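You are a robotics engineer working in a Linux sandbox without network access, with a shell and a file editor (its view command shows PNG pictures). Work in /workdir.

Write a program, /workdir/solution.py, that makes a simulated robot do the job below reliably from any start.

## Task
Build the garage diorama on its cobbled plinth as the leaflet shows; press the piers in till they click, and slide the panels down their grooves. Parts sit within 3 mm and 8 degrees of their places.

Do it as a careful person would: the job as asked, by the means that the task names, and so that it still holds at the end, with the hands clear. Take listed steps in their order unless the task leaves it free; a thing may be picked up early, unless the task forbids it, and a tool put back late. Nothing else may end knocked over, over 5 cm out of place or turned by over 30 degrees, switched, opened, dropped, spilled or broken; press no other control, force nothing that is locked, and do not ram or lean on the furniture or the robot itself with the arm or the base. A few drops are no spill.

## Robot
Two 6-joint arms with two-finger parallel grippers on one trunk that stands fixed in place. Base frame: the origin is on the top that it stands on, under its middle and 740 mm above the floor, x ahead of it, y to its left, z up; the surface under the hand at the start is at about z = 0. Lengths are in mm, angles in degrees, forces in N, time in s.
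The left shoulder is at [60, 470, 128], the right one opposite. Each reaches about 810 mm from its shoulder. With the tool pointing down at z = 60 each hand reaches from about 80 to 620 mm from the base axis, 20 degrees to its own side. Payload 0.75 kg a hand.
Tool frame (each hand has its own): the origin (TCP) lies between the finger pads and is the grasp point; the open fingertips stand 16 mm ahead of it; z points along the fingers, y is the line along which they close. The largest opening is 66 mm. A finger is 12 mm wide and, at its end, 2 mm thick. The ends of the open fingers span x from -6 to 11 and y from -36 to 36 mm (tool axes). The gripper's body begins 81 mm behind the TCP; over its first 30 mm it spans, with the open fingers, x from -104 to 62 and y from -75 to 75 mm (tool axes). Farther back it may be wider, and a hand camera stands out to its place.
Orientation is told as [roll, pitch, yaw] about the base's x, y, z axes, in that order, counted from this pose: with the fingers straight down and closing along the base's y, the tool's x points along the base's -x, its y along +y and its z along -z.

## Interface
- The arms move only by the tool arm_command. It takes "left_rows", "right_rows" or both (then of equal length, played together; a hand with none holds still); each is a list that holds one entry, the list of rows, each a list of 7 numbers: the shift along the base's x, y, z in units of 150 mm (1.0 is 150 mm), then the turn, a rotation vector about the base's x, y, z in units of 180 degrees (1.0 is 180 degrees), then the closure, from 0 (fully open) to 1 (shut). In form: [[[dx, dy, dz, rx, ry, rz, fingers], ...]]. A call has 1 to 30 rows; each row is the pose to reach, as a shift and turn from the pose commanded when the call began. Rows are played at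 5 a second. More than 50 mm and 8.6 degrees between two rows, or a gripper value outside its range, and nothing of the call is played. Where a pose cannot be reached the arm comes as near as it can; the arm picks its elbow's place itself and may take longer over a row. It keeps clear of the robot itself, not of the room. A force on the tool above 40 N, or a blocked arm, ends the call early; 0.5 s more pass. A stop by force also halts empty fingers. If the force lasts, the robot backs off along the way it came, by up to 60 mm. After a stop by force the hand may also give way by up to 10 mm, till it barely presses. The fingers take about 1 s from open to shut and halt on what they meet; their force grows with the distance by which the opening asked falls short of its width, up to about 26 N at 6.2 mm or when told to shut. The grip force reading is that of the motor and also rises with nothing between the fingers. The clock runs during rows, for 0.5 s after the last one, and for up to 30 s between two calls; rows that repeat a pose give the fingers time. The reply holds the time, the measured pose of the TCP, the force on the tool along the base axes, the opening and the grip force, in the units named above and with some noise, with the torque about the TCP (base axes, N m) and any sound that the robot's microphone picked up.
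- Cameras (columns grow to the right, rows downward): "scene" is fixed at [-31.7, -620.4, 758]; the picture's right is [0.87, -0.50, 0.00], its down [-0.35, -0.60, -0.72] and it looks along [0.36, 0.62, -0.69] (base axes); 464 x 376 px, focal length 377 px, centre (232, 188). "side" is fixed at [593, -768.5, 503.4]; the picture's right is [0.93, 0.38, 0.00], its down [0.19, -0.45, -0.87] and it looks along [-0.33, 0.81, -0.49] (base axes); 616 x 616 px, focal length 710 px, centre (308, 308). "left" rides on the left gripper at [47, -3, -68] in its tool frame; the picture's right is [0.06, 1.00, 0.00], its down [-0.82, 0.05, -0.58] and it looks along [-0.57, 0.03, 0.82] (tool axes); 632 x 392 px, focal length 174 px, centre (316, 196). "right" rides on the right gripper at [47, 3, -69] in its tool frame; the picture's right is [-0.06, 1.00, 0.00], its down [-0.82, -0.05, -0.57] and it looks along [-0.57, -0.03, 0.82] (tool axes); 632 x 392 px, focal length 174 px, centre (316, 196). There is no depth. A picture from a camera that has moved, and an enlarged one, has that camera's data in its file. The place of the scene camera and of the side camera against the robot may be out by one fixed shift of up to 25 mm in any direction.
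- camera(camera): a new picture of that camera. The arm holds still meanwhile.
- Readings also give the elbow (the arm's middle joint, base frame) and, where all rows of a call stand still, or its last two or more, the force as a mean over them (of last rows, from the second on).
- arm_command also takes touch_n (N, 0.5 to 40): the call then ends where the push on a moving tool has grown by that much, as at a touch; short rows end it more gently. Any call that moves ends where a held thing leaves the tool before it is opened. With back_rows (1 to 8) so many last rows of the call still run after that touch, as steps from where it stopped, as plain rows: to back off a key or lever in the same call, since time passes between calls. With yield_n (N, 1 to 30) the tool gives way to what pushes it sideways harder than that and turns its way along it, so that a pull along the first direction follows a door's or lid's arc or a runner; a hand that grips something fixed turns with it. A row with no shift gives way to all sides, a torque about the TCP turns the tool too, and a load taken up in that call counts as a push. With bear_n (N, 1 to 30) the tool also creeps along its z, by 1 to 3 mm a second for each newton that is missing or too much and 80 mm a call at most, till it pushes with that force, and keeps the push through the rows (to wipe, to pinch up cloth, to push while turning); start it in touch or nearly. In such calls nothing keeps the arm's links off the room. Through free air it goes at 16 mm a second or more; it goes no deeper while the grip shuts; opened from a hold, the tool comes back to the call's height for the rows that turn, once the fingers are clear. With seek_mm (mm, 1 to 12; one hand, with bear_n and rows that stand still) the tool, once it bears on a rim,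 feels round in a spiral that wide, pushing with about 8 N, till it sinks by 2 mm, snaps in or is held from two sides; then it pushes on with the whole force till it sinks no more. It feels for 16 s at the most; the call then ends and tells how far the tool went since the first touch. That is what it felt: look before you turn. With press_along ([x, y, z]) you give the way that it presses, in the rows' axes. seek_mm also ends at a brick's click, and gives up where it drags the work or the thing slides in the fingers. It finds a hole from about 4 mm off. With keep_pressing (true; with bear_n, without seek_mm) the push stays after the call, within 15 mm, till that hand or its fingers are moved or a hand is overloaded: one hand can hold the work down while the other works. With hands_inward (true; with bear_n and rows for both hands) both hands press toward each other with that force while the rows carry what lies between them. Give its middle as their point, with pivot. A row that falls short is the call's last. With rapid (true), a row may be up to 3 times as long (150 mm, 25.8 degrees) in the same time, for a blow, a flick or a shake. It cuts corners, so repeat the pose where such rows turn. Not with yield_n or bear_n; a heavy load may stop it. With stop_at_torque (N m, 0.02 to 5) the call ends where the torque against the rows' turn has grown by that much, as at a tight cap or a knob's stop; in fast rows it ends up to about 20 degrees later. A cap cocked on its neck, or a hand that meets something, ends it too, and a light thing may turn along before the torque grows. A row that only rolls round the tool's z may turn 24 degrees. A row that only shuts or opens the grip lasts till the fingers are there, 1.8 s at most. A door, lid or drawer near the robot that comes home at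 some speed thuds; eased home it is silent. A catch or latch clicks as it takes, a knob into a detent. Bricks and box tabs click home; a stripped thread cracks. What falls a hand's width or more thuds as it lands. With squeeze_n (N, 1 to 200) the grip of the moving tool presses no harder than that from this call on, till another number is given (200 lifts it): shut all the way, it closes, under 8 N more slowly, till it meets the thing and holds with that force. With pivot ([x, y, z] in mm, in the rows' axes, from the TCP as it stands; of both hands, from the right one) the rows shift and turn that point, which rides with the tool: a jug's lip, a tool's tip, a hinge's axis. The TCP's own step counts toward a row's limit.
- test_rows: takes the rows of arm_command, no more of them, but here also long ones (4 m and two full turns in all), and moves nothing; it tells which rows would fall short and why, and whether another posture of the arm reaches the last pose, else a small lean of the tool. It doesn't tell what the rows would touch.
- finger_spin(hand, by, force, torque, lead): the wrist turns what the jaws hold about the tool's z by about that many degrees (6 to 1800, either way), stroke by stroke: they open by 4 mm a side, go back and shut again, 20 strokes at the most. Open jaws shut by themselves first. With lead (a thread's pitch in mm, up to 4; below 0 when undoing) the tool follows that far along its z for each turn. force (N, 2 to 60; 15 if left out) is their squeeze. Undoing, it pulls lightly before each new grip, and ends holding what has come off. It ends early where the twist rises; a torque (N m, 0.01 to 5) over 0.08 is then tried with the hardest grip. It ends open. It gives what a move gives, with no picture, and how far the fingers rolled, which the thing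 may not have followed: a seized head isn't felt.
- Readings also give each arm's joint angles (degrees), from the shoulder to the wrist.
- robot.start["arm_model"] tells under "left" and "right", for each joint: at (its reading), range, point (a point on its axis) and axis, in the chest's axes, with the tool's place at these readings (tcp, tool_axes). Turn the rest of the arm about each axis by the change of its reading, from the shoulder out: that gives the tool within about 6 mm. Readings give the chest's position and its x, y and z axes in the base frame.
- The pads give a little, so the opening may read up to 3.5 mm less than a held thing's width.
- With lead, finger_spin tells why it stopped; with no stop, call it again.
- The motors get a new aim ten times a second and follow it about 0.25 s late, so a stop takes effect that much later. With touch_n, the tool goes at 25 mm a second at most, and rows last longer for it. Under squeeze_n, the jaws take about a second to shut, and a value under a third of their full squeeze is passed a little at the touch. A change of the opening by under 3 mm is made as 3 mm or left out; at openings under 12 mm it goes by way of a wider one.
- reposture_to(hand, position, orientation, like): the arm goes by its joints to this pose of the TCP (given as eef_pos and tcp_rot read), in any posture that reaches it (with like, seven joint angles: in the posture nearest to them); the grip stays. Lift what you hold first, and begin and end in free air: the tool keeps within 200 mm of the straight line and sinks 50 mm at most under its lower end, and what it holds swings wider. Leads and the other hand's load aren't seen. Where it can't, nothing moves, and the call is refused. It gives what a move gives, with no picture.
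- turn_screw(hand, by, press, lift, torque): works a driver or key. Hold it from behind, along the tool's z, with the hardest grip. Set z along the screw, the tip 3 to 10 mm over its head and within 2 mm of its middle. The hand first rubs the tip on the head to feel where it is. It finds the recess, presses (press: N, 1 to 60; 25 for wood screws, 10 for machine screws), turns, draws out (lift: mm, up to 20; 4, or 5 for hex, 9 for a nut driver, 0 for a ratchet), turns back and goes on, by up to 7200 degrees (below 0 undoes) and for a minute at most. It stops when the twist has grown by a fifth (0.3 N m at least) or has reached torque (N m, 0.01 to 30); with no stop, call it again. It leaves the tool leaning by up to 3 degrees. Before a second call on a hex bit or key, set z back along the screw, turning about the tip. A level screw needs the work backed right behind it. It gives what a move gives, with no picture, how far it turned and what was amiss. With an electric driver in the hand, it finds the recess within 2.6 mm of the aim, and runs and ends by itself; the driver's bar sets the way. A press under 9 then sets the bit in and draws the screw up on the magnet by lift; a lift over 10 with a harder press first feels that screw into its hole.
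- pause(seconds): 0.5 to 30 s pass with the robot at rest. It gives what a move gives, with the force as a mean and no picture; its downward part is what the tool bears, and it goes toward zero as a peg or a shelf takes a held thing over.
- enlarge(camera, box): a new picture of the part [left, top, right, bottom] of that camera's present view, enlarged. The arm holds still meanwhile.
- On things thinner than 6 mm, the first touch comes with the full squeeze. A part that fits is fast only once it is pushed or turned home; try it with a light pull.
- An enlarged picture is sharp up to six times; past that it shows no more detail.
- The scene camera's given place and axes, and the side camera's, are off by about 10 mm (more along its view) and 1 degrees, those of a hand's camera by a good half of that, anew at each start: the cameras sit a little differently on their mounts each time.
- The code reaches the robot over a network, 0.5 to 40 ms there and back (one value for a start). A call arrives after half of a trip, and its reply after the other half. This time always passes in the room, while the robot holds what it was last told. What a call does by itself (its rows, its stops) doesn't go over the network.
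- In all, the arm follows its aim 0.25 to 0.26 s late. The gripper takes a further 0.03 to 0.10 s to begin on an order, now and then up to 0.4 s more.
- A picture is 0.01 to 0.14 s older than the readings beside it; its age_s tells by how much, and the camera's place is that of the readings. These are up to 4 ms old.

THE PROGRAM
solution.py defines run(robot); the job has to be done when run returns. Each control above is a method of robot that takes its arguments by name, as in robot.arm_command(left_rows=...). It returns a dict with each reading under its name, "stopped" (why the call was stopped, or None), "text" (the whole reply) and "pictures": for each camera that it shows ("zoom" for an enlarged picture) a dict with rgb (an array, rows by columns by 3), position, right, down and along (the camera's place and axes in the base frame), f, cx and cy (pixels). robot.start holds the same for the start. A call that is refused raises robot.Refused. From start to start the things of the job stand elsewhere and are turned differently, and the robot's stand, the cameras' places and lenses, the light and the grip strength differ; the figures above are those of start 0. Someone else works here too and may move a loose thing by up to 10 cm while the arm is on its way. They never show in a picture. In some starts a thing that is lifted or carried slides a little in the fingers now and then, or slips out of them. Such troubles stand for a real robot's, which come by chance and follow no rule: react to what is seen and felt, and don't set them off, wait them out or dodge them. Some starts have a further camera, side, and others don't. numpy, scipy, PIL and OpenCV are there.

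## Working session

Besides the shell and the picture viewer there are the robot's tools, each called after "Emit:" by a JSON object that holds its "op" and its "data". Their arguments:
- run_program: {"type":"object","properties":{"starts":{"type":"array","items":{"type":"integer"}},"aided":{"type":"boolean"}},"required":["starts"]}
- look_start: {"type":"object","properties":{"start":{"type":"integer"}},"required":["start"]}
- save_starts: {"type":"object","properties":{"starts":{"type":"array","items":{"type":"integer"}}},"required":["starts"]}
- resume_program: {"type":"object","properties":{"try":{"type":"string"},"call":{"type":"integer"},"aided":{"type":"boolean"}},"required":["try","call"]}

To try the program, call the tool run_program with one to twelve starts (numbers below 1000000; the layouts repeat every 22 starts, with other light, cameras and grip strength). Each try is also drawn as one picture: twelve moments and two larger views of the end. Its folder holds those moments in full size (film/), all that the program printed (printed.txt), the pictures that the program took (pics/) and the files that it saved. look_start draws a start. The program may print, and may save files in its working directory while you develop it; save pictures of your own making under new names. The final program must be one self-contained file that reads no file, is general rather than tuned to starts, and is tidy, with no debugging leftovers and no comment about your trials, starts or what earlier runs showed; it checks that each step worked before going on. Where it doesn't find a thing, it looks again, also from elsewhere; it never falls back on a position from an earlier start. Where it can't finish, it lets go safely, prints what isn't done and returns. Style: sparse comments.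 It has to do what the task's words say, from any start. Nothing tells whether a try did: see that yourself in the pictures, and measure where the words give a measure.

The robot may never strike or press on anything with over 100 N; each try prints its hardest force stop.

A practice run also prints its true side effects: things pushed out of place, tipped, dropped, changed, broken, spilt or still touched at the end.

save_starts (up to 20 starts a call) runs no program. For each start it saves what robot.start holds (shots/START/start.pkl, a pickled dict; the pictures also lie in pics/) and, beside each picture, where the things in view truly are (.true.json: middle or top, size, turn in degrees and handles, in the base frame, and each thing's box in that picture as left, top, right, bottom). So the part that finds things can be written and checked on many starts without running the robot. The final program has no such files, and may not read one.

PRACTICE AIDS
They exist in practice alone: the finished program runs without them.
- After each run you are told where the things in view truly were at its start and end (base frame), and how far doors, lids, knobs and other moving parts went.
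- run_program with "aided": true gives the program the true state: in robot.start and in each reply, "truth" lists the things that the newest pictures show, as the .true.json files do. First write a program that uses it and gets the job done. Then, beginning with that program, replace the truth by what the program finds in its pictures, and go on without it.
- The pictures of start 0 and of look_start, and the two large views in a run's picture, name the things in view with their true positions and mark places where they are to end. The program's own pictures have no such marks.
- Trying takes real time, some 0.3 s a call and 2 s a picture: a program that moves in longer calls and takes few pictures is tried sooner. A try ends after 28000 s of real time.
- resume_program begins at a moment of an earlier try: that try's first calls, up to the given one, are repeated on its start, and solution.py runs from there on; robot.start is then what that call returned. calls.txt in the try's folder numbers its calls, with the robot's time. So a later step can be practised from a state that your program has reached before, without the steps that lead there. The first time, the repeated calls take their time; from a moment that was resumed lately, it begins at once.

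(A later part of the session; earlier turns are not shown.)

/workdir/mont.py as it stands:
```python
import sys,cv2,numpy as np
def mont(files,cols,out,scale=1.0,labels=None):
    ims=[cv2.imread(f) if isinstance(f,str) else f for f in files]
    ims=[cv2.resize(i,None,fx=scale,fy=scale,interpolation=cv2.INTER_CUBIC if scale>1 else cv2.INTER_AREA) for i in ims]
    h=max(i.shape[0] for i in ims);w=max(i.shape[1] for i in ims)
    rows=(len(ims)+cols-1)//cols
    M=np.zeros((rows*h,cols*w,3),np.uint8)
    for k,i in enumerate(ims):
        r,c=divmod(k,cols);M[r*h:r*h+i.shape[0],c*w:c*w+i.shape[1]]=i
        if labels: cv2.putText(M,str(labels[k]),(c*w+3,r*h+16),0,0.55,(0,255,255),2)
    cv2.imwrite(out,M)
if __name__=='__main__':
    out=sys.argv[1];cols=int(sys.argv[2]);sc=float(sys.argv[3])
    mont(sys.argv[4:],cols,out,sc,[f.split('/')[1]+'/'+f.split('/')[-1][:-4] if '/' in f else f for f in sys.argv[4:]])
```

View /workdir/v/a.png

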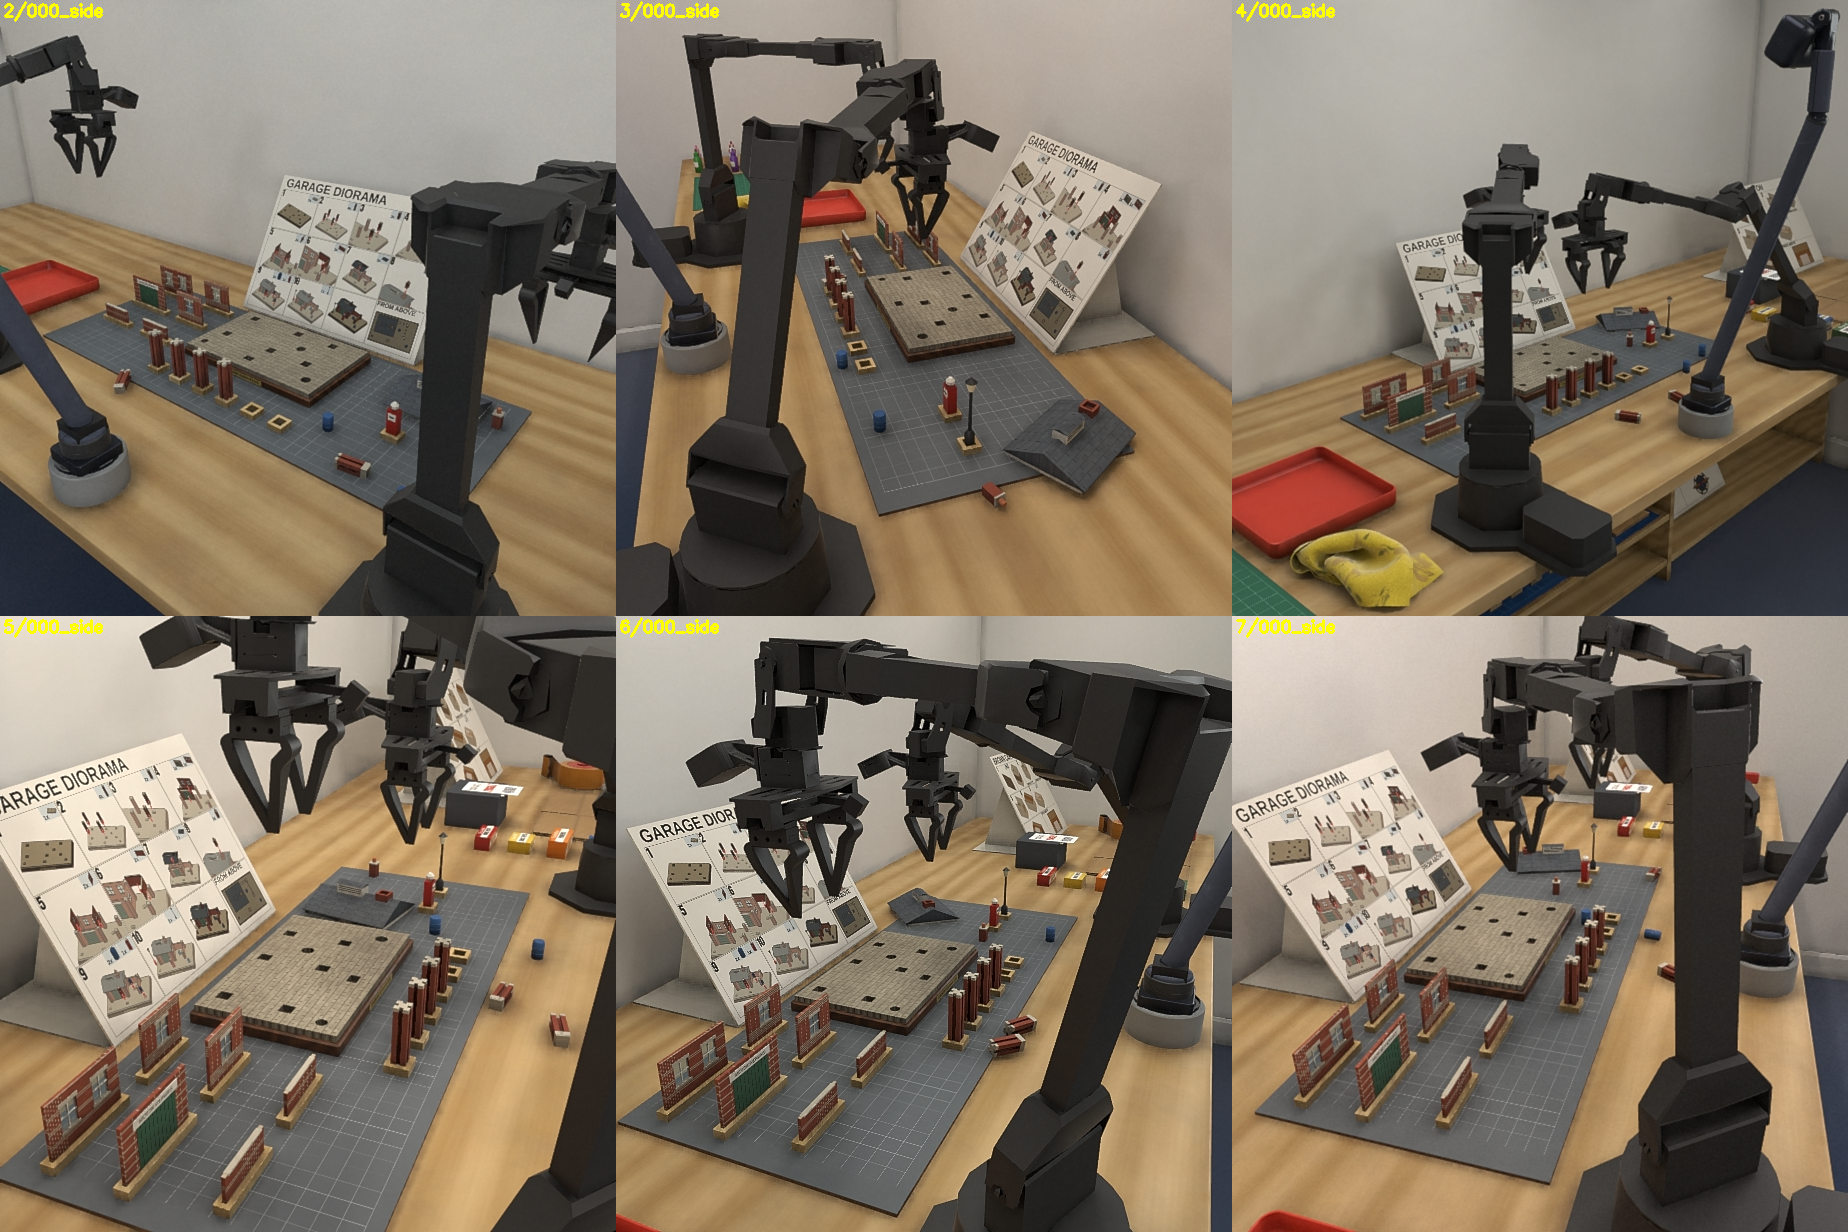

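View /workdir/v/b.png

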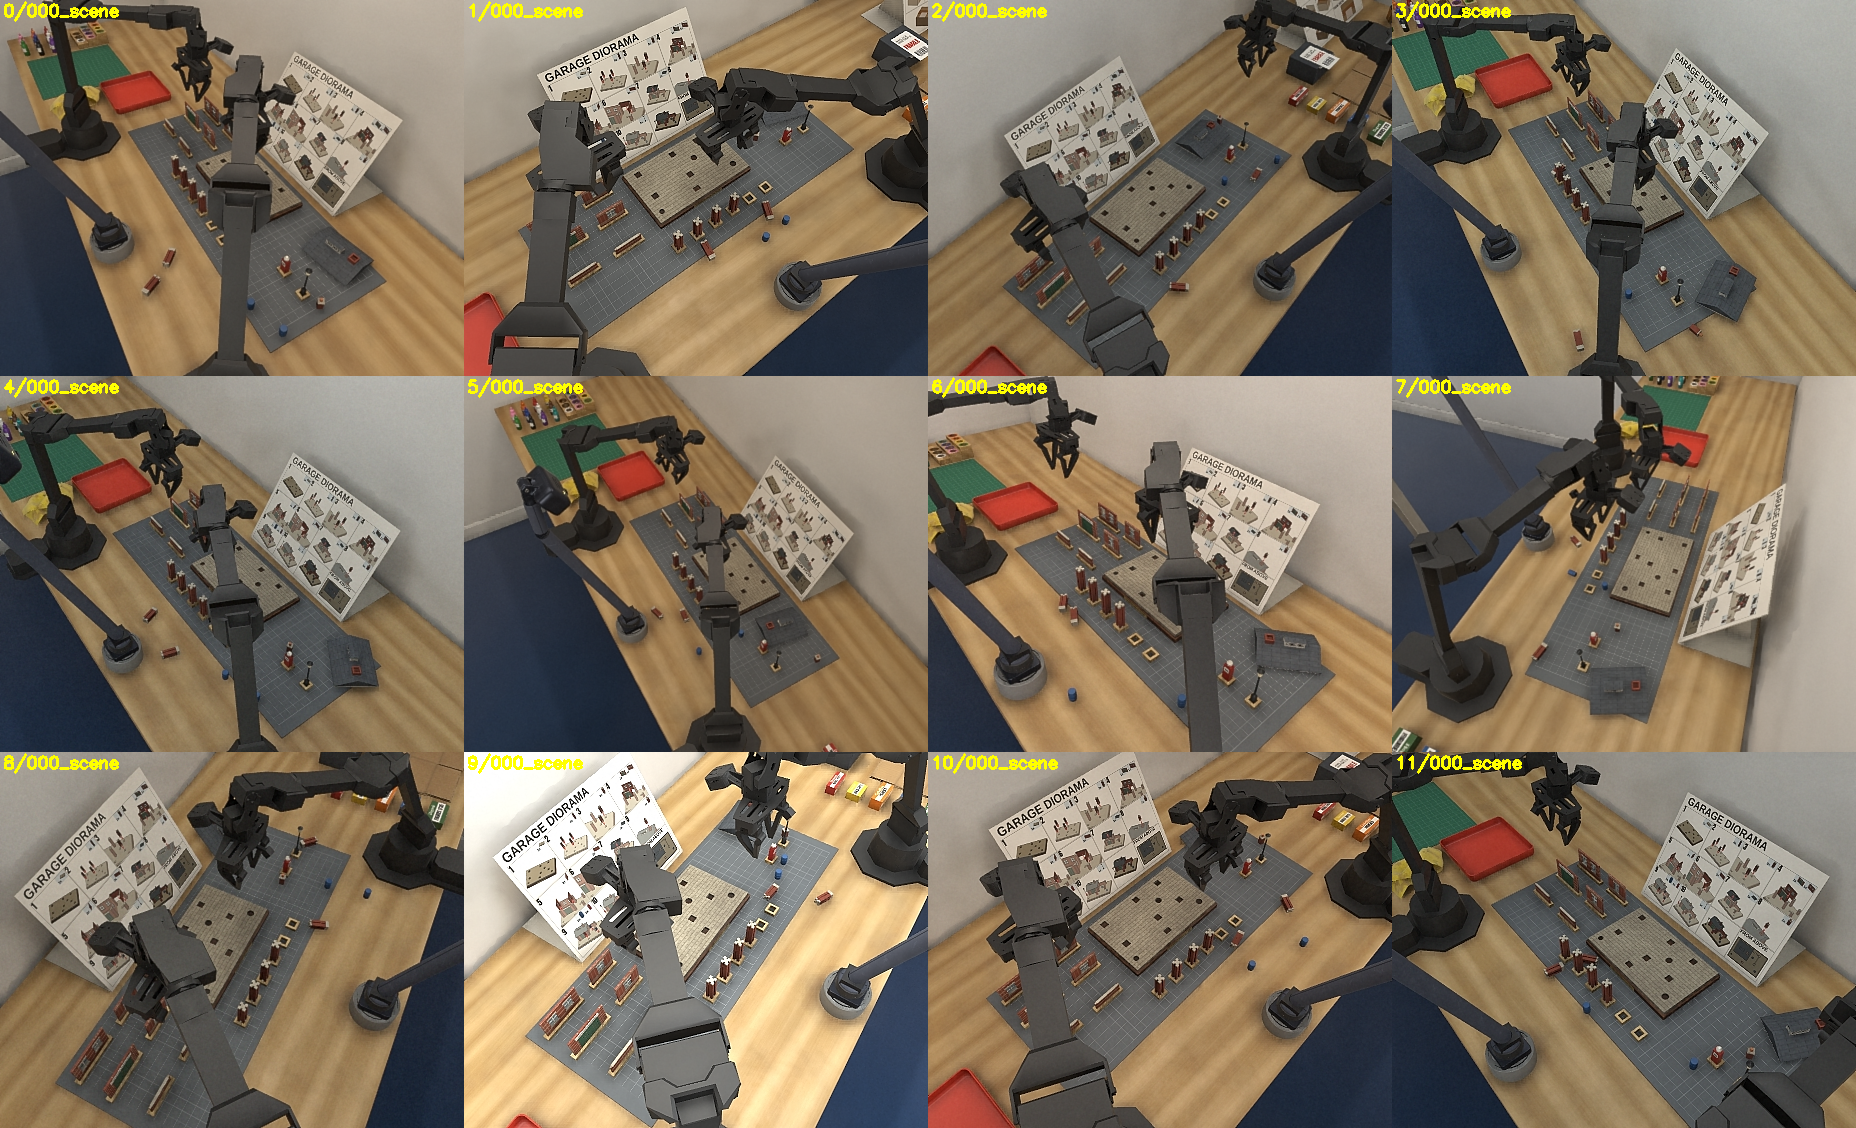

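```bash
cd /workdir; cat > solution.py <<'E'
import numpy as np, time, pickle
from PIL import Image
def save(r,name):
    for k,p in r['pictures'].items():
        print(name,k,p['rgb'].shape,{a:b for a,b in p.items() if a!='rgb'})
def proj(p,X):
    d=np.array(X,float)-p['position']
    return np.array([p['cx']+p['f']*d@p['right']/(d@p['along']),p['cy']+p['f']*d@p['down']/(d@p['along'])])
def run(robot):
    s=robot.start
    print([k for k in s], dir(robot))
    print(s.get('truth'))
    t=time.time()
    r=robot.enlarge(camera='scene',box=[76,56,232,212]); save(r,'a'); print(r['text'],time.time()-t)
    r=robot.enlarge(camera='side',box=[240,170,440,370]); save(r,'a');print(time.time()-t)
    r=robot.enlarge(camera='side',box=[260,190,360,290]); save(r,'a');print(time.time()-t)
    r=robot.enlarge(camera='side',box=[240,260,340,360]); save(r,'a');print(time.time()-t)
    r=robot.enlarge(camera='side',box=[330,190,430,290]); save(r,'a');print(time.time()-t)
    r=robot.enlarge(camera='side',box=[330,260,430,360]); save(r,'a');print(time.time()-t)
    r=robot.arm_command(left_rows=[[[0,0,0.1,0,0,0,0]]]); save(r,'b'); print(r['text'],time.time()-t); print({k:v for k,v in r.items() if k not in('pictures','text')})
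    r=robot.pause(seconds=1); print(r['text'],time.time()-t)
    r=robot.camera(camera='left'); save(r,'b');print(r['text'],time.time()-t)
    r=robot.enlarge(camera='left',box=[200,100,305,165]); save(r,'a');print(time.time()-t)
    r=robot.enlarge(camera='left',box=[200,100,400,300]); save(r,'a');print(time.time()-t)
    r=robot.enlarge(camera='left',box=[200,100,230,160]); save(r,'a');print(time.time()-t)
    r=robot.enlarge(camera='left',box=[0,0,632,392]); save(r,'a');print(time.time()-t)
    print(robot.test_rows(left_rows=[[[1,-2,-1,0,0,0,0]]]))
E
```

```text
(no output)
```

Emit:
{"op": "run_program", "data": {"starts": [2], "aided": true}}

```text
start 2: the program ran to its end; ended at 2 s after 14 calls; force stops 0; side effects: none; picture: runs/004_start2/film.png
truly, at the start (base frame, mm): long window panel middle [475.0, 370.0, 39.0], turned -90.0 degrees; garage door panel middle [400.0, 370.0, 39.0], turned -90.0 degrees; short window panel middle [475.0, 243.0, 39.0], turned -90.0 degrees; short window panel middle [400.0, 243.0, 39.0], turned -90.0 degrees; low yard panel middle [315.0, 370.0, 23.0], turned -90.0 degrees; low yard panel middle [315.0, 250.0, 23.0], turned -90.0 degrees; slate roof middle [440.0, -290.0, 28.0], turned -90.0 degrees; brick chimney middle [444.0, -387.0, 22.0], turned -87.0 degrees; petrol dispenser middle [325.0, -275.0, 36.0], turned -90.0 degrees; street lantern post middle [325.0, -345.0, 58.0], turned -90.0 degrees; blue oil drum middle [210.0, -357.0, 18.0], turned 131.0 degrees; blue oil drum middle [283.0, -187.0, 18.0], turned -85.0 degrees; tall brick pier middle [243.0, 155.0, 43.0], turned -90.0 degrees; tall brick pier middle [243.0, 99.0, 43.0], turned -90.0 degrees; tall brick pier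 middle [243.0, 43.0, 43.0], turned -90.0 degrees; tall brick pier middle [243.0, -13.0, 43.0], turned -90.0 degrees
truly, at the end (base frame, mm): long window panel middle [475.0, 370.0, 39.0], turned -90.0 degrees; garage door panel middle [400.0, 370.0, 39.0], turned -90.0 degrees; short window panel middle [475.0, 243.0, 39.0], turned -90.0 degrees; short window panel middle [400.0, 243.0, 39.0], turned -90.0 degrees; low yard panel middle [315.0, 370.0, 23.0], turned -90.0 degrees; low yard panel middle [315.0, 250.0, 23.0], turned -90.0 degrees; slate roof middle [440.0, -290.0, 28.0], turned -90.0 degrees; brick chimney middle [444.0, -387.0, 22.0], turned -87.0 degrees; petrol dispenser middle [325.0, -275.0, 36.0], turned -90.0 degrees; street lantern post middle [325.0, -345.0, 58.0], turned -90.0 degrees; blue oil drum middle [210.0, -357.0, 18.0], turned 131.0 degrees; blue oil drum middle [283.0, -187.0, 18.0], turned -85.0 degrees; tall brick pier middle [243.0, 155.0, 43.0], turned -90.0 degrees; tall brick pier middle [243.0, 99.0, 43.0], turned -90.0 degrees; tall brick pier middle [243.0, 43.0, 43.0], turned -90.0 degrees; tall brick pier middle [243.0, -13.0, 43.0], turned -90.0 degrees
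 short': 'row 1 (row 1: the arm is stretched; short by 19.0 mm and 0.0 degrees; no clear posture reaches the last pose from here; it does with the tool turned by [-30.0, 0.0, 0.0] degrees about the base axes)', 'truth': [{'name': 'long window panel', 'centre': [475.0, 370.0, 39.0], 'size': [100.0, 4.0, 68.0], 'yaw': -90.0, 'tilt': 0, 'foot_top_z': [5.0, 73.0]}, {'name': 'garage door panel', 'centre': [400.0, 370.0, 39.0], 'size': [100.0, 4.0, 68.0], 'yaw': -90.0, 'tilt': 0, 'foot_top_z': [5.0, 73.0]}, {'name': 'short window panel', 'centre': [475.0, 243.0, 39.0], 'size': [70.0, 4.0, 68.0], 'yaw': -90.0, 'tilt': 0, 'foot_top_z': [5.0, 73.0]}, {'name': 'short window panel', 'centre': [400.0, 243.0, 39.0], 'size': [70.0, 4.0, 68.0], 'yaw': -90.0, 'tilt': 0, 'foot_top_z': [5.0, 73.0]}, {'name': 'low yard panel', 'centre': [315.0, 370.0, 23.0], 'size': [70.0, 4.0, 36.0], 'yaw': -90.0, 'tilt': 0, 'foot_top_z': [5.0, 41.0]}, {'name': 'low yard panel', 'centre': [315.0, 250.0, 23.0], 'size': [70.0, 4.0, 36.0], 'yaw': -90.0, 'tilt': 0, 'foot_top_z': [5.0, 41.0]}, {'name': 'slate roof', 'centre': [440.0, -290.0, 28.0], 'size': [138.0, 112.0, 46.0], 'yaw': -90.0, 'tilt': 0, 'foot_top_z': [5.0, 51.0]}, {'name': 'brick chimney', 'centre': [444.0, -387.0, 22.0], 'size': [15.0, 15.0, 34.0], 'yaw': -87.0, 'tilt': 0, 'foot_top_z': [5.0, 39.0]}, {'name': 'petrol dispenser', 'centre': [325.0, -275.0, 36.0], 'size': [18.0, 13.0, 62.0], 'yaw': -90.0, 'tilt': 0, 'foot_top_z': [5.0, 67.0]}, {'name': 'street lantern post', 'centre': [325.0, -345.0, 58.0], 'size': [15.0, 15.0, 106.0], 'yaw': -90.0, 'tilt': 0, 'foot_top_z': [5.0, 111.0]}, {'name': 'blue oil drum', 'centre': [210.0, -357.0, 18.0], 'size': [17.0, 17.0, 26.0], 'yaw': 131.0, 'tilt': 0, 'foot_top_z': [5.0, 31.0]}, {'name': 'blue oil drum',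 'centre': [283.0, -187.0, 18.0], 'size': [17.0, 17.0, 26.0], 'yaw': -85.0, 'tilt': 0, 'foot_top_z': [5.0, 31.0]}, {'name': 'tall brick pier', 'centre': [243.0, 155.0, 43.0], 'size': [16.0, 16.0, 76.0], 'yaw': -90.0, 'tilt': 0, 'foot_top_z': [5.0, 81.0]}, {'name': 'tall brick pier', 'centre': [243.0, 99.0, 43.0], 'size': [16.0, 16.0, 76.0], 'yaw': -90.0, 'tilt': 0, 'foot_top_z': [5.0, 81.0]}, {'name': 'tall brick pier', 'centre': [243.0, 43.0, 43.0], 'size': [16.0, 16.0, 76.0], 'yaw': -90.0, 'tilt': 0, 'foot_top_z': [5.0, 81.0]}, {'name': 'tall brick pier', 'centre': [243.0, -13.0, 43.0], 'size': [16.0, 16.0, 76.0], 'yaw': -90.0, 'tilt': 0, 'foot_top_z': [5.0, 81.0]}], 'pictures': {}}
```

```bash
cd /workdir; ls -R runs/004_start2 | head -80; cat runs/004_start2/calls.txt; cut -c1-900 runs/004_start2/printed.txt
```

```text
runs/004_start2:
calls.txt
film
film.png
pics
printed.txt
solution.py

runs/004_start2/film:
00_0s.png
01_0s.png
02_0s.png
03_0s.png
04_0s.png
05_0s.png
06_2s.png
07_2s.png
08_2s.png
09_2s.png
10_2s.png
11_2s.png

runs/004_start2/pics:
000_left.json
000_left.png
000_right.json
000_right.png
000_scene.json
000_scene.png
000_side.json
000_side.png
001_zoom.json
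001_zoom.png
002_zoom.json
002_zoom.png
003_zoom.json
003_zoom.png
004_zoom.json
004_zoom.png
005_zoom.json
005_zoom.png
006_zoom.json
006_zoom.png
009_left.json
009_left.png
010_zoom.json
010_zoom.png
011_zoom.json
011_zoom.png
012_zoom.json
012_zoom.png
013_zoom.json
013_zoom.png
1 0.0 s enlarge
2 0.1 s enlarge
3 0.1 s enlarge
4 0.1 s enlarge
5 0.1 s enlarge
6 0.1 s enlarge
7 0.8 s arm_command
8 2.3 s pause
9 2.3 s camera
10 2.3 s enlarge
11 2.4 s enlarge
12 2.4 s enlarge
13 2.4 s enlarge
14 2.4 s test_rows
['stopped', 'text', 'time', 'left_eef_pos', 'left_tcp_rot', 'left_contact_force', 'left_ft_torque', 'left_width', 'left_grip_force', 'left_joint angles', 'left_elbow', 'right_eef_pos', 'right_tcp_rot', 'right_contact_force', 'right_ft_torque', 'right_width', 'right_grip_force', 'right_joint angles', 'right_elbow', 'chest position', 'chest axes', 'truth', 'pictures', 'arm_model'] ['Refused', '__class__', '__copy__', '__deepcopy__', '__delattr__', '__dict__', '__dir__', '__doc__', '__eq__', '__firstlineno__', '__format__', '__ge__', '__getattr__', '__getattribute__', '__getstate__', '__gt__', '__hash__', '__init__', '__init_subclass__', '__le__', '__lt__', '__module__', '__ne__', '__new__', '__reduce__', '__reduce_ex__', '__repr__', '__setattr__', '__sizeof__', '__static_attributes__', '__str__', '__subclasshook__', '__weakref__', '_answer', '_n', 'start']
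[{'name': 'long window panel', 'centre': [475.0, 370.0, 39.0], 'size': [100.0, 4.0, 68.0], 'yaw': -90.0, 'tilt': 0, 'foot_top_z': [5.0, 73.0]}, {'name': 'garage door panel', 'centre': [400.0, 370.0, 39.0], 'size': [100.0, 4.0, 68.0], 'yaw': -90.0, 'tilt': 0, 'foot_top_z': [5.0, 73.0]}, {'name': 'short window panel', 'centre': [475.0, 243.0, 39.0], 'size': [70.0, 4.0, 68.0], 'yaw': -90.0, 'tilt': 0, 'foot_top_z': [5.0, 73.0]}, {'name': 'short window panel', 'centre': [400.0, 243.0, 39.0], 'size': [70.0, 4.0, 68.0], 'yaw': -90.0, 'tilt': 0, 'foot_top_z': [5.0, 73.0]}, {'name': 'low yard panel', 'centre': [315.0, 370.0, 23.0], 'size': [70.0, 4.0, 36.0], 'yaw': -90.0, 'tilt': 0, 'foot_top_z': [5.0, 41.0]}, {'name': 'low yard panel', 'centre': [315.0, 250.0, 23.0], 'size': [70.0, 4.0, 36.0], 'yaw': -90.0, 'tilt': 0, 'foot_top_z': [5.0, 41.0]}, {'name': 'slate roof', 'centre': [440.0, -290.0, 
a zoom (376, 464, 3) {'position': array([-202.4,  669.8, 1141.2]), 'right': array([-0.7695, -0.6387,  0.    ]), 'down': array([-0.4921,  0.5929, -0.6375]), 'along': array([ 0.4071, -0.4905, -0.7705]), 'f': 1245.0, 'cx': 420.0, 'cy': 318.2, 'age_s': 0.069}
2.41 times; it has an f, cx and cy of its own 0.24857163429260254
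a zoom (616, 616, 3) {'position': array([-336.3, -620.7,  546.2]), 'right': array([ 0.6049, -0.7963,  0.    ]), 'down': array([-0.3334, -0.2532, -0.9081]), 'along': array([ 0.7232,  0.5493, -0.4187]), 'f': 1867.5, 'cx': 209.4, 'cy': 425.0, 'age_s': 0.079}
0.629122257232666
a zoom (616, 616, 3) {'position': array([-336.3, -620.7,  546.2]), 'right': array([ 0.6049, -0.7963,  0.    ]), 'down': array([-0.3334, -0.2532, -0.9081]), 'along': array([ 0.7232,  0.5493, -0.4187]), 'f': 3734.9, 'cx': 295.7, 'cy': 726.9, 'age_s': 0.089}
0.907418966293335
a zoom (616, 616, 3) {'position': array([-336.3, -620.7,  546.2]), 'right': array([ 0.6049, -0.7963,  0.    ]), 'down': array([-0.3334, -0.2532, -0.9081]), 'along': array([ 0.7232,  0.5493, -0.4187]), 'f': 3734.9, 'cx': 418.9, 'cy': 295.7, 'age_s': 0.109}
1.1538324356079102
a zoom (616, 616, 3) {'position': array([-336.3, -620.7,  546.2]), 'right': array([ 0.6049, -0.7963,  0.    ]), 'down': array([-0.3334, -0.2532, -0.9081]), 'along': array([ 0.7232,  0.5493, -0.4187]), 'f': 3734.9, 'cx': -135.5, 'cy': 726.9, 'age_s': 0.052}
1.3992512226104736
a zoom (616, 616, 3) {'position': array([-336.3, -620.7,  546.2]), 'right': array([ 0.6049, -0.7963,  0.    ]), 'down': array([-0.3334, -0.2532, -0.9081]), 'along': array([ 0.7232,  0.5493, -0.4187]), 'f': 3734.9, 'cx': -135.5, 'cy': 295.7, 'age_s': 0.072}
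1.6550471782684326
time: 0.8
left_eef_pos: [305.2, 377.6, 339.7]
left_tcp_rot: [0.3, 0.5, 0.0]
left_contact_force: [-6.1, 2.1, -6.2]
left_ft_torque: [-0.15, -0.26, -0.05]
left_width: 66.0
left_grip_force: 0.1
left_joint angles: [20.7, -14.3, 0.0, 83.6, -0.1, 111.3, 20.7]
left_elbow: [44.9, 476.1, 432.8]
right_eef_pos: [394.8, -470.9, 202.5]
right_tcp_rot: [-0.2, 0.9, 0.1]
right_contact_force: [-3.9, -0.4, -1.9]
right_ft_torque: [0.05, -0.29, 0.05]
right_width: 66.0
right_grip_force: 0.0
right_joint angles: [0.0, -3.8, 0.0, 99.3, -0.2, 85.4, -0.2]
right_elbow: [100.1, -470.0, 431.0]
left joints allow a turn about the tool's z of: [190.0, -150.0]
chest position: [-0.1, -0.0, 127.8]
chest axes: [[1.0, 0.0, 0.0], [0.0, 1.0, 0.0], [0.0, 0.0, 1.0]] 1.9940168857574463
{'stopped': None, 'time': 0.8, 'left_eef_pos': [305.2, 377.6, 339.7], 'left_tcp_rot': [0.3, 0.5, 0.0], 'left_contact_force': [-6.1, 2.1, -6.2], 'left_ft_torque': [-0.15, -0.26, -0.05], 'left_width': 66.0, 'left_grip_force': 0.1, 'left_joint angles': [20.7, -14.3, 0.0, 83.6, -0.1, 111.3, 20.7], 'left_elbow': [44.9, 476.1, 432.8], 'right_eef_pos': [394.8, -470.9, 202.5], 'right_tcp_rot': [-0.2, 0.9, 0.1], 'right_contact_force': [-3.9, -0.4, -1.9], 'right_ft_torque': [0.05, -0.29, 0.05], 'right_width': 66.0, 'right_grip_force': 0.0, 'right_joint angles': [0.0, -3.8, 0.0, 99.3, -0.2, 85.4, -0.2], 'right_elbow': [100.1, -470.0, 431.0], "left joints allow a turn about the tool's z of": [190.0, -150.0], 'chest position': [-0.1, -0.0, 127.8], 'chest axes': [[1.0, 0.0, 0.0], [0.0, 1.0, 0.0], [0.0, 0.0, 1.0]], 'truth': [{'name': 'long window panel', 'centre': [475.0, 370.0, 39.0], 'size': [100.0, 
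time: 2.3
left_eef_pos: [305.2, 377.6, 340.0]
left_tcp_rot: [0.3, 0.5, 0.0]
left_contact_force: [-6.0, 2.1, -6.8]
left_mean force: [-5.51, 2.01, -7.03]
left_ft_torque: [-0.21, -0.31, -0.02]
left_width: 66.0
left_grip_force: 0.1
left_joint angles: [20.7, -14.3, 0.0, 83.5, -0.1, 111.4, 20.7]
left_elbow: [44.9, 476.1, 432.8]
right_eef_pos: [394.8, -470.9, 202.5]
right_tcp_rot: [-0.2, 0.9, 0.1]
right_contact_force: [-3.9, 0.7, -2.1]
right_mean force: [-4.1, -0.36, -2.3]
right_ft_torque: [0.07, -0.25, 0.03]
right_width: 66.0
right_grip_force: 0.1
right_joint angles: [0.0, -3.8, 0.0, 99.3, -0.2, 85.4, -0.2]
right_elbow: [100.1, -470.0, 431.0]
chest position: [-0.1, -0.0, 127.8]
chest axes: [[1.0, 0.0, 0.0], [0.0, 1.0, 0.0], [0.0, 0.0, 1.0]] 2.621103048324585
b left (392, 632, 3) {'position': array([257.7, 374.3, 408.1]), 'right': array([-0.0601,  0.9982,  0.0046]), 'down': array([0.8216, 0.0469, 0.5682]), 'along': array([ 0.567 ,  0.038 , -0.8229]), 'f': 173.5, 'cx': 316.0, 'cy': 196.0, 'age_s': 0.042}
taken 2.8610076904296875
a zoom (392, 632, 3) {'position': array([257.7, 374.3, 408.1]), 'right': array([-0.0601,  0.9982,  0.0046]), 'down': array([0.8216, 0.0469, 0.5682]), 'along': array([ 0.567 ,  0.038 , -0.8229]), 'f': 1044.4, 'cx': 698.2, 'cy': 578.2, 'age_s': 0.019}
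3.070042610168457
a zoom (392, 632, 3) {'position': array([257.7, 374.3, 408.1]), 'right': array([-0.0601,  0.9982,  0.0046]), 'down': array([0.8216, 0.0469, 0.5682]), 'along': array([ 0.567 ,  0.038 , -0.8229]), 'f': 340.1, 'cx': 347.4, 'cy': 188.2, 'age_s': 0.029}
3.279632329940796
a zoom (392, 632, 3) {'position': array([257.7, 374.3, 408.1]), 'right': array([-0.0601,  0.9982,  0.0046]), 'down': array([0.8216, 0.0469, 0.5682]), 'along': array([ 0.567 ,  0.038 , -0.8229]), 'f': 1133.6, 'cx': 975.9, 'cy': 627.2, 'age_s': 0.039}
3.460165023803711
a zoom (392, 632, 3) {'position': array([257.7, 374.3, 408.1]), 'right': array([-0.0601,  0.9982,  0.0046]), 'down': array([0.8216, 0.0469, 0.5682]), 'along': array([ 0.567 ,  0.038 , -0.8229]), 'f': 173.5, 'cx': 316.0, 'cy': 196.0, 'age_s': 0.049}
3.6557250022888184
{'stopped': None, 'text': 'left hand would fall short: row 1 (row 1: the arm is stretched; short by 19.0 mm and 0.0 degrees; no clear posture reaches the last pose from here; it does with the tool turned by [-30.0, 0.0, 0.0] degrees about the base axes)', 'left hand would fall short': 'row 1 (row 1: the arm is stretched; short by 19.0 mm and 0.0 degrees; no clear posture reaches the last pose from here; it does with the tool turned by [-30.0, 0.0, 0.0] degrees about the base axes)', 'truth': [{'name': 'long window panel', 'centre': [475.0, 370.0, 39.0], 'size': [100.0, 4.0, 68.0], 'yaw': -90.0, 'tilt': 0, 'foot_top_z': [5.0, 73.0]}, {'name': 'garage door panel', 'centre': [400.0, 370.0, 39.0], 'size': [100.0, 4.0, 68.0], 'yaw': -90.0, 'tilt': 0, 'foot_top_z': [5.0, 73.0]}, {'name': 'short window panel', 'centre': [475.0, 243.0, 39.0], 'size': [70.0, 4.0, 68.0], 'yaw': -90.0, 'tilt': 0, '
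```

```bash
cd /workdir; python3 mont.py v/a.png 3 1 runs/004_start2/pics/00{2,3,4,5,6,1}_zoom.png
```

```text
(no output)
```

View /workdir/v/a.png

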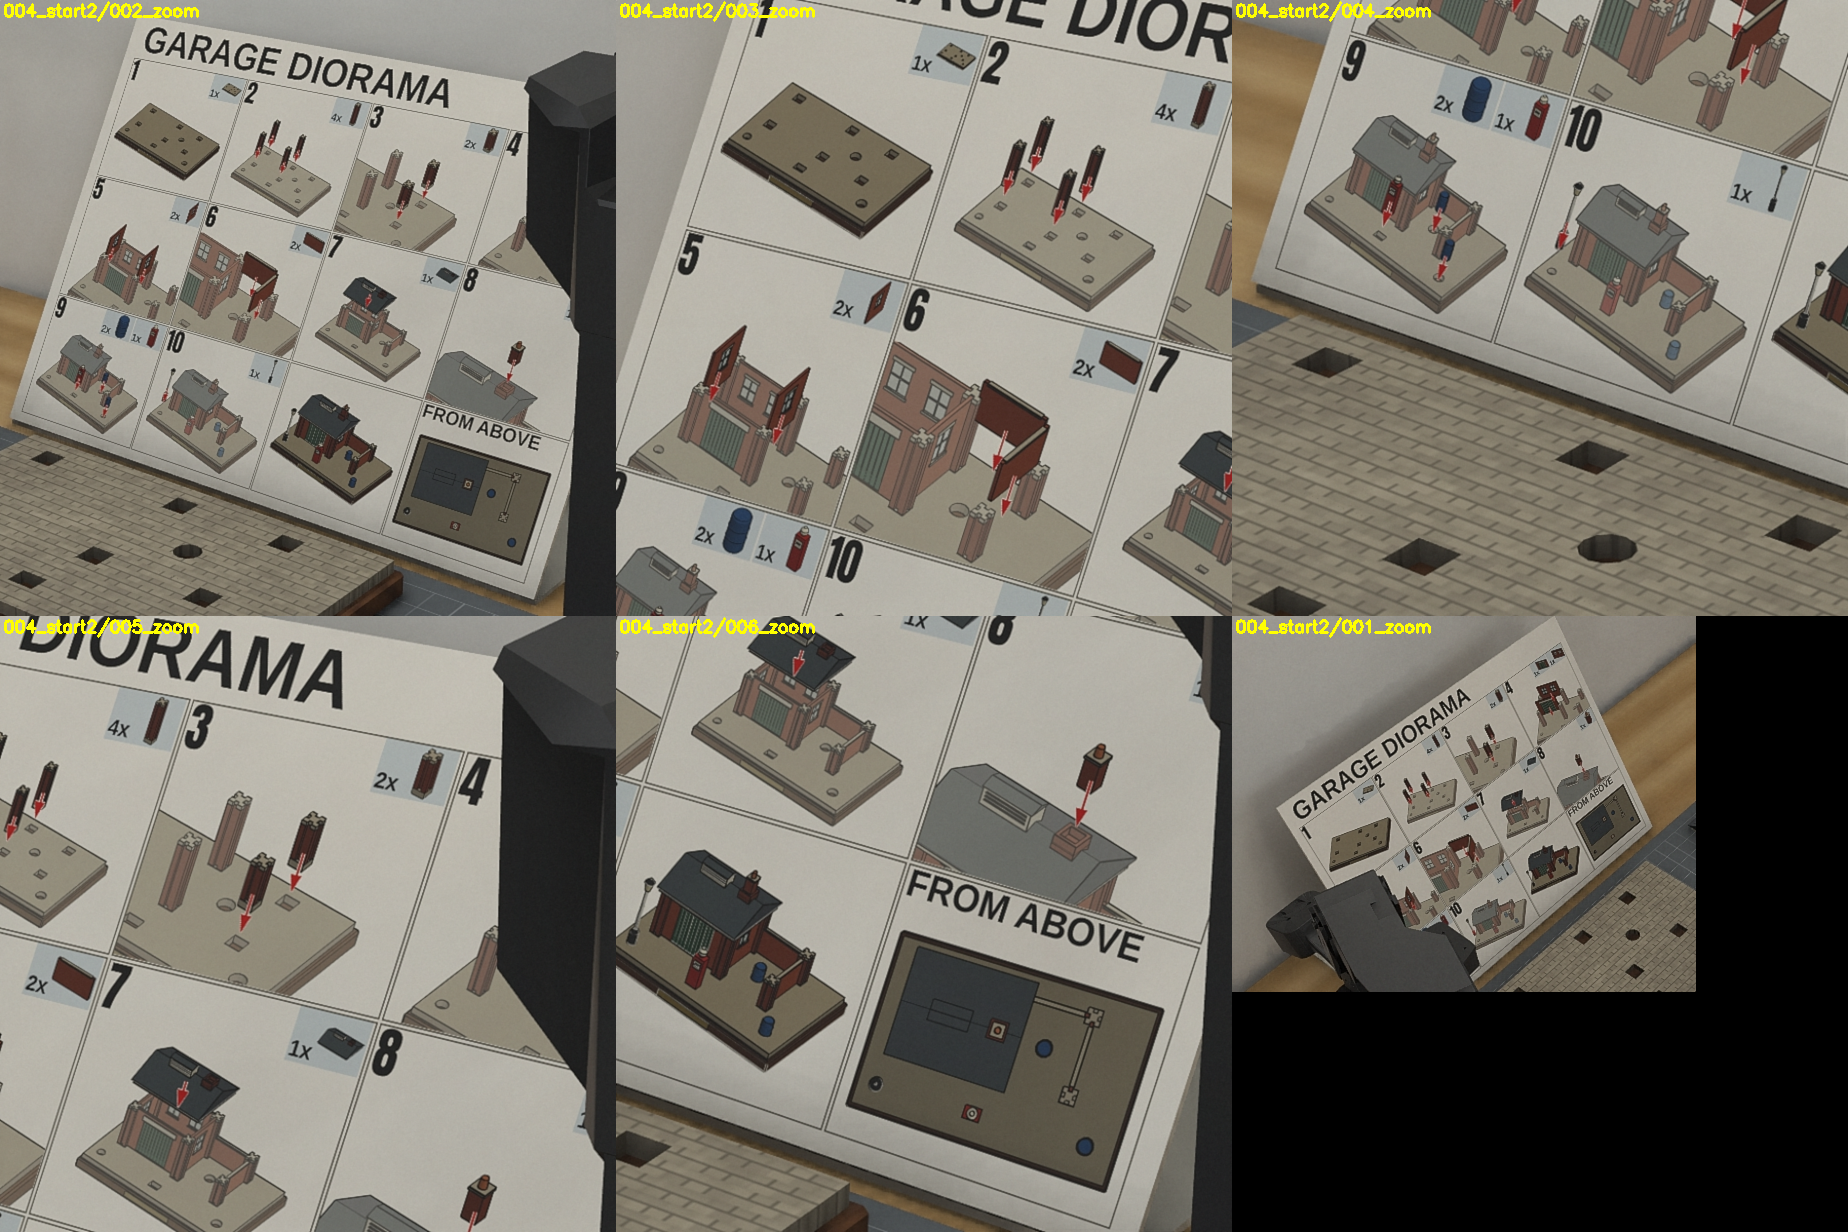

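View /workdir/runs/004_start2/film.png

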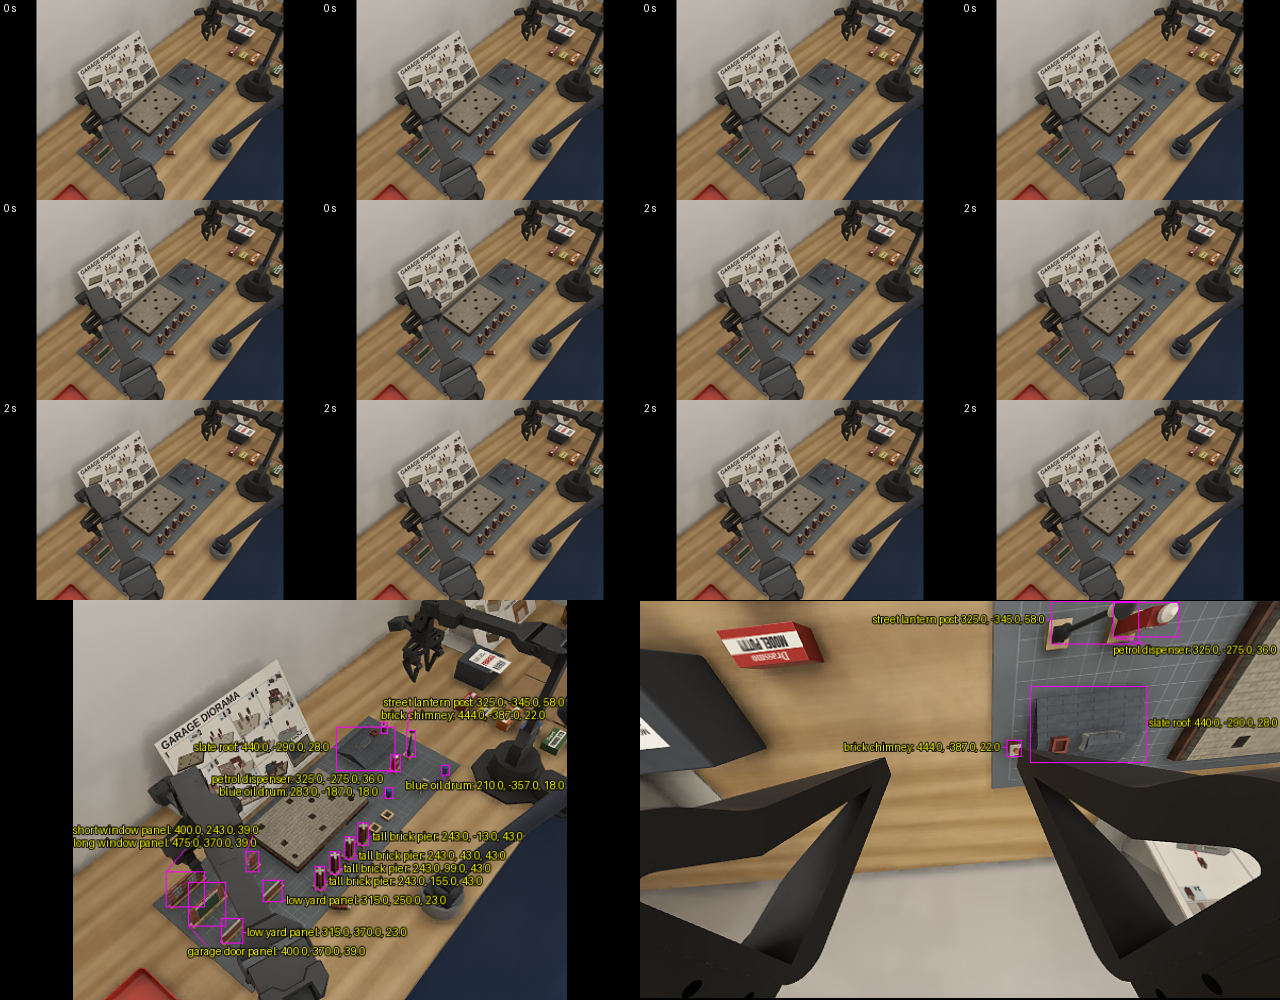

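```bash
cd /workdir; cat > lib0.py <<'E'
import numpy as np, time, pickle, cv2
from scipy.spatial.transform import Rotation as Rot
R0=np.diag([-1.,1,-1])
def rpy(r,p,y): return Rot.from_euler('xyz',[r,p,y],degrees=True).as_matrix()@R0
def rv(v): return Rot.from_rotvec(np.asarray(v,float)).as_matrix()
def logR(R): return Rot.from_matrix(R).as_rotvec()
def Rz(a): return rv([0,0,np.radians(a)])
def Ry(a): return rv([0,np.radians(a),0])
def Rx(a): return rv([np.radians(a),0,0])
def proj(p,X):
    d=np.array(X,float)-p['position']
    return np.array([p['cx']+p['f']*d@p['right']/(d@p['along']),p['cy']+p['f']*d@p['down']/(d@p['along'])])
class Bot:
    def __init__(s,robot):
        s.robot=robot; s.r=robot.start; s.log=[]; s.n=0
        s.cmd={h:s.pose(h) for h in('left','right')}
        s.grip={'left':0.,'right':0.}
    def call(s,name,**k):
        r=getattr(s.robot,name)(**k); s.n+=1
        if 'time' in r and 'left_eef_pos' in r: s.r=r
        s.log.append(dict(n=s.n,name=name,args=k,cmd=dict(s.cmd),reply={a:b for a,b in r.items() if a!='pictures'},pics={a:{c:d for c,d in b.items() if c!='rgb'} for a,b in r['pictures'].items()}))
        return r
    def pose(s,h): return np.array(s.r[h+'_eef_pos'],float), rpy(*s.r[h+'_tcp_rot'])
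    def move(s,h,p,R=None,g=None,step=30,hold=1,**k):
        p0,Rc=s.cmd[h]; p=np.array(p,float)
        if R is None: R=Rc
        if g is not None: s.grip[h]=g
        d=p-p0; w=logR(R@Rc.T)
        n=int(max(1,np.ceil(np.linalg.norm(d)/step),np.ceil(np.degrees(np.linalg.norm(w))/8)))
        if n+hold>30:
            s.move(h,p0+d/2,rv(w/2)@Rc,g,step,0,**k); return s.move(h,p,R,g,step,hold,**k)
        rows=[list(d*t/150)+list(w*t/np.pi)+[s.grip[h]] for t in list(np.arange(1,n+1)/n)+[1]*hold]
        s.cmd[h]=(p,R)
        r=s.call('arm_command',**{h+'_rows':[[[float(x) for x in q] for q in rows]]},**k)
        if r['stopped']: print('STOP',r['stopped'])
        return r
    def cam(s,c): return s.call('camera',camera=c)['pictures'][c]
    def zoom(s,c,uv,z,size=(632,392)):
        w,h=size[0]/z,size[1]/z
        l=min(max(uv[0]-w/2,0),size[0]-w);t=min(max(uv[1]-h/2,0),size[1]-h)
        return s.call('enlarge',camera=c,box=[float(l),float(t),float(l+w),float(t+h)])['pictures']['zoom']
    def dump(s): pickle.dump(s.log,open('log.pkl','wb'))
E
cat > e1.py <<'E'
def run(robot):
    b=Bot(robot)
    def rep(h):
        p,R=b.pose(h); pc,Rc=b.cmd[h]
        print(b.n,h,'cmd',pc,'err',(p-pc).round(1),np.degrees(logR(R@Rc.T)).round(1),b.r[h+'_joint angles'],b.r[h+'_contact_force'])
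    def look(h,p,R,tg):
        b.move(h,p,R); rep(h)
        pic=b.cam(h)
        for X,z in tg:
            b.zoom(h,proj(pic,X),z)
            print('  ',b.n,X,[ (t['name'],t['centre'],t['size'],t['yaw'],t['tilt']) for t in b.log[-1]['reply']['truth'] if 'plinth' in t['name'] or 'short' in t['name'] and 'pier' in t['name'] or 'stand' in t['name']])
    look('left',[330,370,130],rpy(0,0,0),[([400,370,39],2.5),([475,370,39],3.5),([315,370,23],3),([400,243,39],3)])
    look('left',[330,100,150],rpy(0,0,0),[([400,80,20],1.5)])
    look('left',[240,100,130],rpy(0,0,0),[([243,99,60],3),([243,43,50],3),([243,155,50],3)])
    look('left',[170,120,100],rpy(0,0,0),[([243,99,50],3),([170,130,10],3)])
    b.move('left',[300,350,250])
    look('right',[400,-330,170],rpy(0,0,0),[([440,-290,28],2),([444,-387,22],6)])
    look('right',[270,-290,150],rpy(0,0,0),[([325,-275,36],4),([325,-345,58],3),([283,-187,18],6)])
    look('right',[230,-100,130],rpy(0,0,0),[([243,-69,10],4),([243,-13,43],3)])
    look('right',[340,-60,130],rpy(0,0,0),[([400,-30,20],2)])
    look('right',[340,-60,250],rpy(0,-40,0),[([560,60,150],2),([560,-40,150],2),([560,-60,200],5)])
    b.dump()
E
cat lib0.py e1.py > solution.py
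```

```text
(no output)
```

Emit:
{"op": "run_program", "data": {"starts": [2], "aided": true}}

```text
start 2: the program ran to its end; ended at 20 s after 40 calls; force stops 0; side effects: none; picture: runs/005_start2/film.png
truly, at the start (base frame, mm): long window panel middle [475.0, 370.0, 39.0], turned -90.0 degrees; garage door panel middle [400.0, 370.0, 39.0], turned -90.0 degrees; short window panel middle [475.0, 243.0, 39.0], turned -90.0 degrees; short window panel middle [400.0, 243.0, 39.0], turned -90.0 degrees; low yard panel middle [315.0, 370.0, 23.0], turned -90.0 degrees; low yard panel middle [315.0, 250.0, 23.0], turned -90.0 degrees; slate roof middle [440.0, -290.0, 28.0], turned -90.0 degrees; brick chimney middle [444.0, -387.0, 22.0], turned -87.0 degrees; petrol dispenser middle [325.0, -275.0, 36.0], turned -90.0 degrees; street lantern post middle [325.0, -345.0, 58.0], turned -90.0 degrees; blue oil drum middle [210.0, -357.0, 18.0], turned 131.0 degrees; blue oil drum middle [283.0, -187.0, 18.0], turned -85.0 degrees; tall brick pier middle [243.0, 155.0, 43.0], turned -90.0 degrees; tall brick pier middle [243.0, 99.0, 43.0], turned -90.0 degrees; tall brick pier middle [243.0, 43.0, 43.0], turned -90.0 degrees; tall brick pier middle [243.0, -13.0, 43.0], turned -90.0 degrees
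truly, at the end (base frame, mm): long window panel middle [475.0, 370.0, 39.0], turned -90.0 degrees; garage door panel middle [400.0, 370.0, 39.0], turned -90.0 degrees; short window panel middle [475.0, 243.0, 39.0], turned -90.0 degrees; short window panel middle [400.0, 243.0, 39.0], turned -90.0 degrees; low yard panel middle [315.0, 370.0, 23.0], turned -90.0 degrees; low yard panel middle [315.0, 250.0, 23.0], turned -90.0 degrees; slate roof middle [440.0, -290.0, 28.0], turned -90.0 degrees; brick chimney middle [444.0, -387.0, 22.0], turned -87.0 degrees; petrol dispenser middle [325.0, -275.0, 36.0], turned -90.0 degrees; street lantern post middle [325.0, -345.0, 58.0], turned -90.0 degrees; blue oil drum middle [210.0, -357.0, 18.0], turned 131.0 degrees; blue oil drum middle [283.0, -187.0, 18.0], turned -85.0 degrees; tall brick pier middle [243.0, 155.0, 43.0], turned -90.0 degrees; tall brick pier middle [243.0, 99.0, 43.0], turned -90.0 degrees; tall brick pier middle [243.0, 43.0, 43.0], turned -90.0 degrees; tall brick pier middle [243.0, -13.0, 43.0], turned -90.0 degrees
1 left cmd [330. 370. 130.] err [-2.   0.1  1.6] [ 0.  -0.2  0.1] [20.5, -10.5, 0.0, 120.5, -0.1, 69.9, 20.6] [0.5, -0.4, 3.5]
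   3 [400, 370, 39] []
   4 [475, 370, 39] []
   5 [315, 370, 23] []
   6 [400, 243, 39] []
7 left cmd [330. 100. 150.] err [-2.2  1.7 -3.6] [0.4 0.  0. ] [54.1, 20.3, 0.0, 77.9, -0.2, 82.2, 54.0] [-6.8, 9.3, -2.4]
   9 [400, 80, 20] []
10 left cmd [240. 100. 130.] err [-1.2  2.1 -8.1] [ 1.4  0.3 -0.1] [64.2, 13.1, 0.0, 93.3, -0.3, 74.9, 64.2] [4.9, -11.2, 0.3]
   12 [243, 99, 60] []
   13 [243, 43, 50] []
   14 [243, 155, 50] []
15 left cmd [170. 120. 100.] err [-1.   2.4 -4.7] [ 1.3 -0.1  0.1] [72.9, 7.0, 0.0, 107.4, -0.5, 66.9, 73.1] [3.8, -10.5, -0.6]
   17 [243, 99, 50] []
   18 [170, 130, 10] []
20 right cmd [ 400. -330.  170.] err [-3.1 -3.1 -0.6] [-0.4  0.4  0.1] [22.3, 2.2, 0.0, 98.6, -0.2, 79.7, 22.2] [-7.2, -2.6, -1.9]
   22 [440, -290, 28] []
   23 [444, -387, 22] []
24 right cmd [ 270. -290.  150.] err [ 1.5 -1.4  0.7] [-0.7  0.1  0. ] [40.5, -13.0, 0.0, 119.2, -0.5, 74.4, 40.6] [6.4, 5.1, 3.0]
   26 [325, -275, 36] []
   27 [325, -345, 58] []
   28 [283, -187, 18] []
29 right cmd [ 230. -100.  130.] err [-0.3 -3.8 -1.4] [-0.9 -0.4  0.1] [65.4, 11.3, 0.0, 94.6, -0.7, 74.8, 65.5] [-3.8, -9.6, -2.8]
   31 [243, -69, 10] []
   32 [243, -13, 43] []
33 right cmd [340. -60. 130.] err [-1.2 -2.7 -3. ] [-0.9 -0.2 -0. ] [55.9, 29.1, 0.0, 67.5, -0.6, 84.1, 55.9] [-8.7, -12.0, -4.3]
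   35 [400, -30, 20] []
36 right cmd [340. -60. 250.] err [  1.7   2.8 -10.3] [-1.6  0.4 -0.1] [69.7, 17.1, 0.0, 73.7, -38.3, 77.9, 73.6] [4.1, 14.9, 3.8]
   38 [560, 60, 150] []
   39 [560, -40, 150] []
   40 [560, -60, 200] []
```

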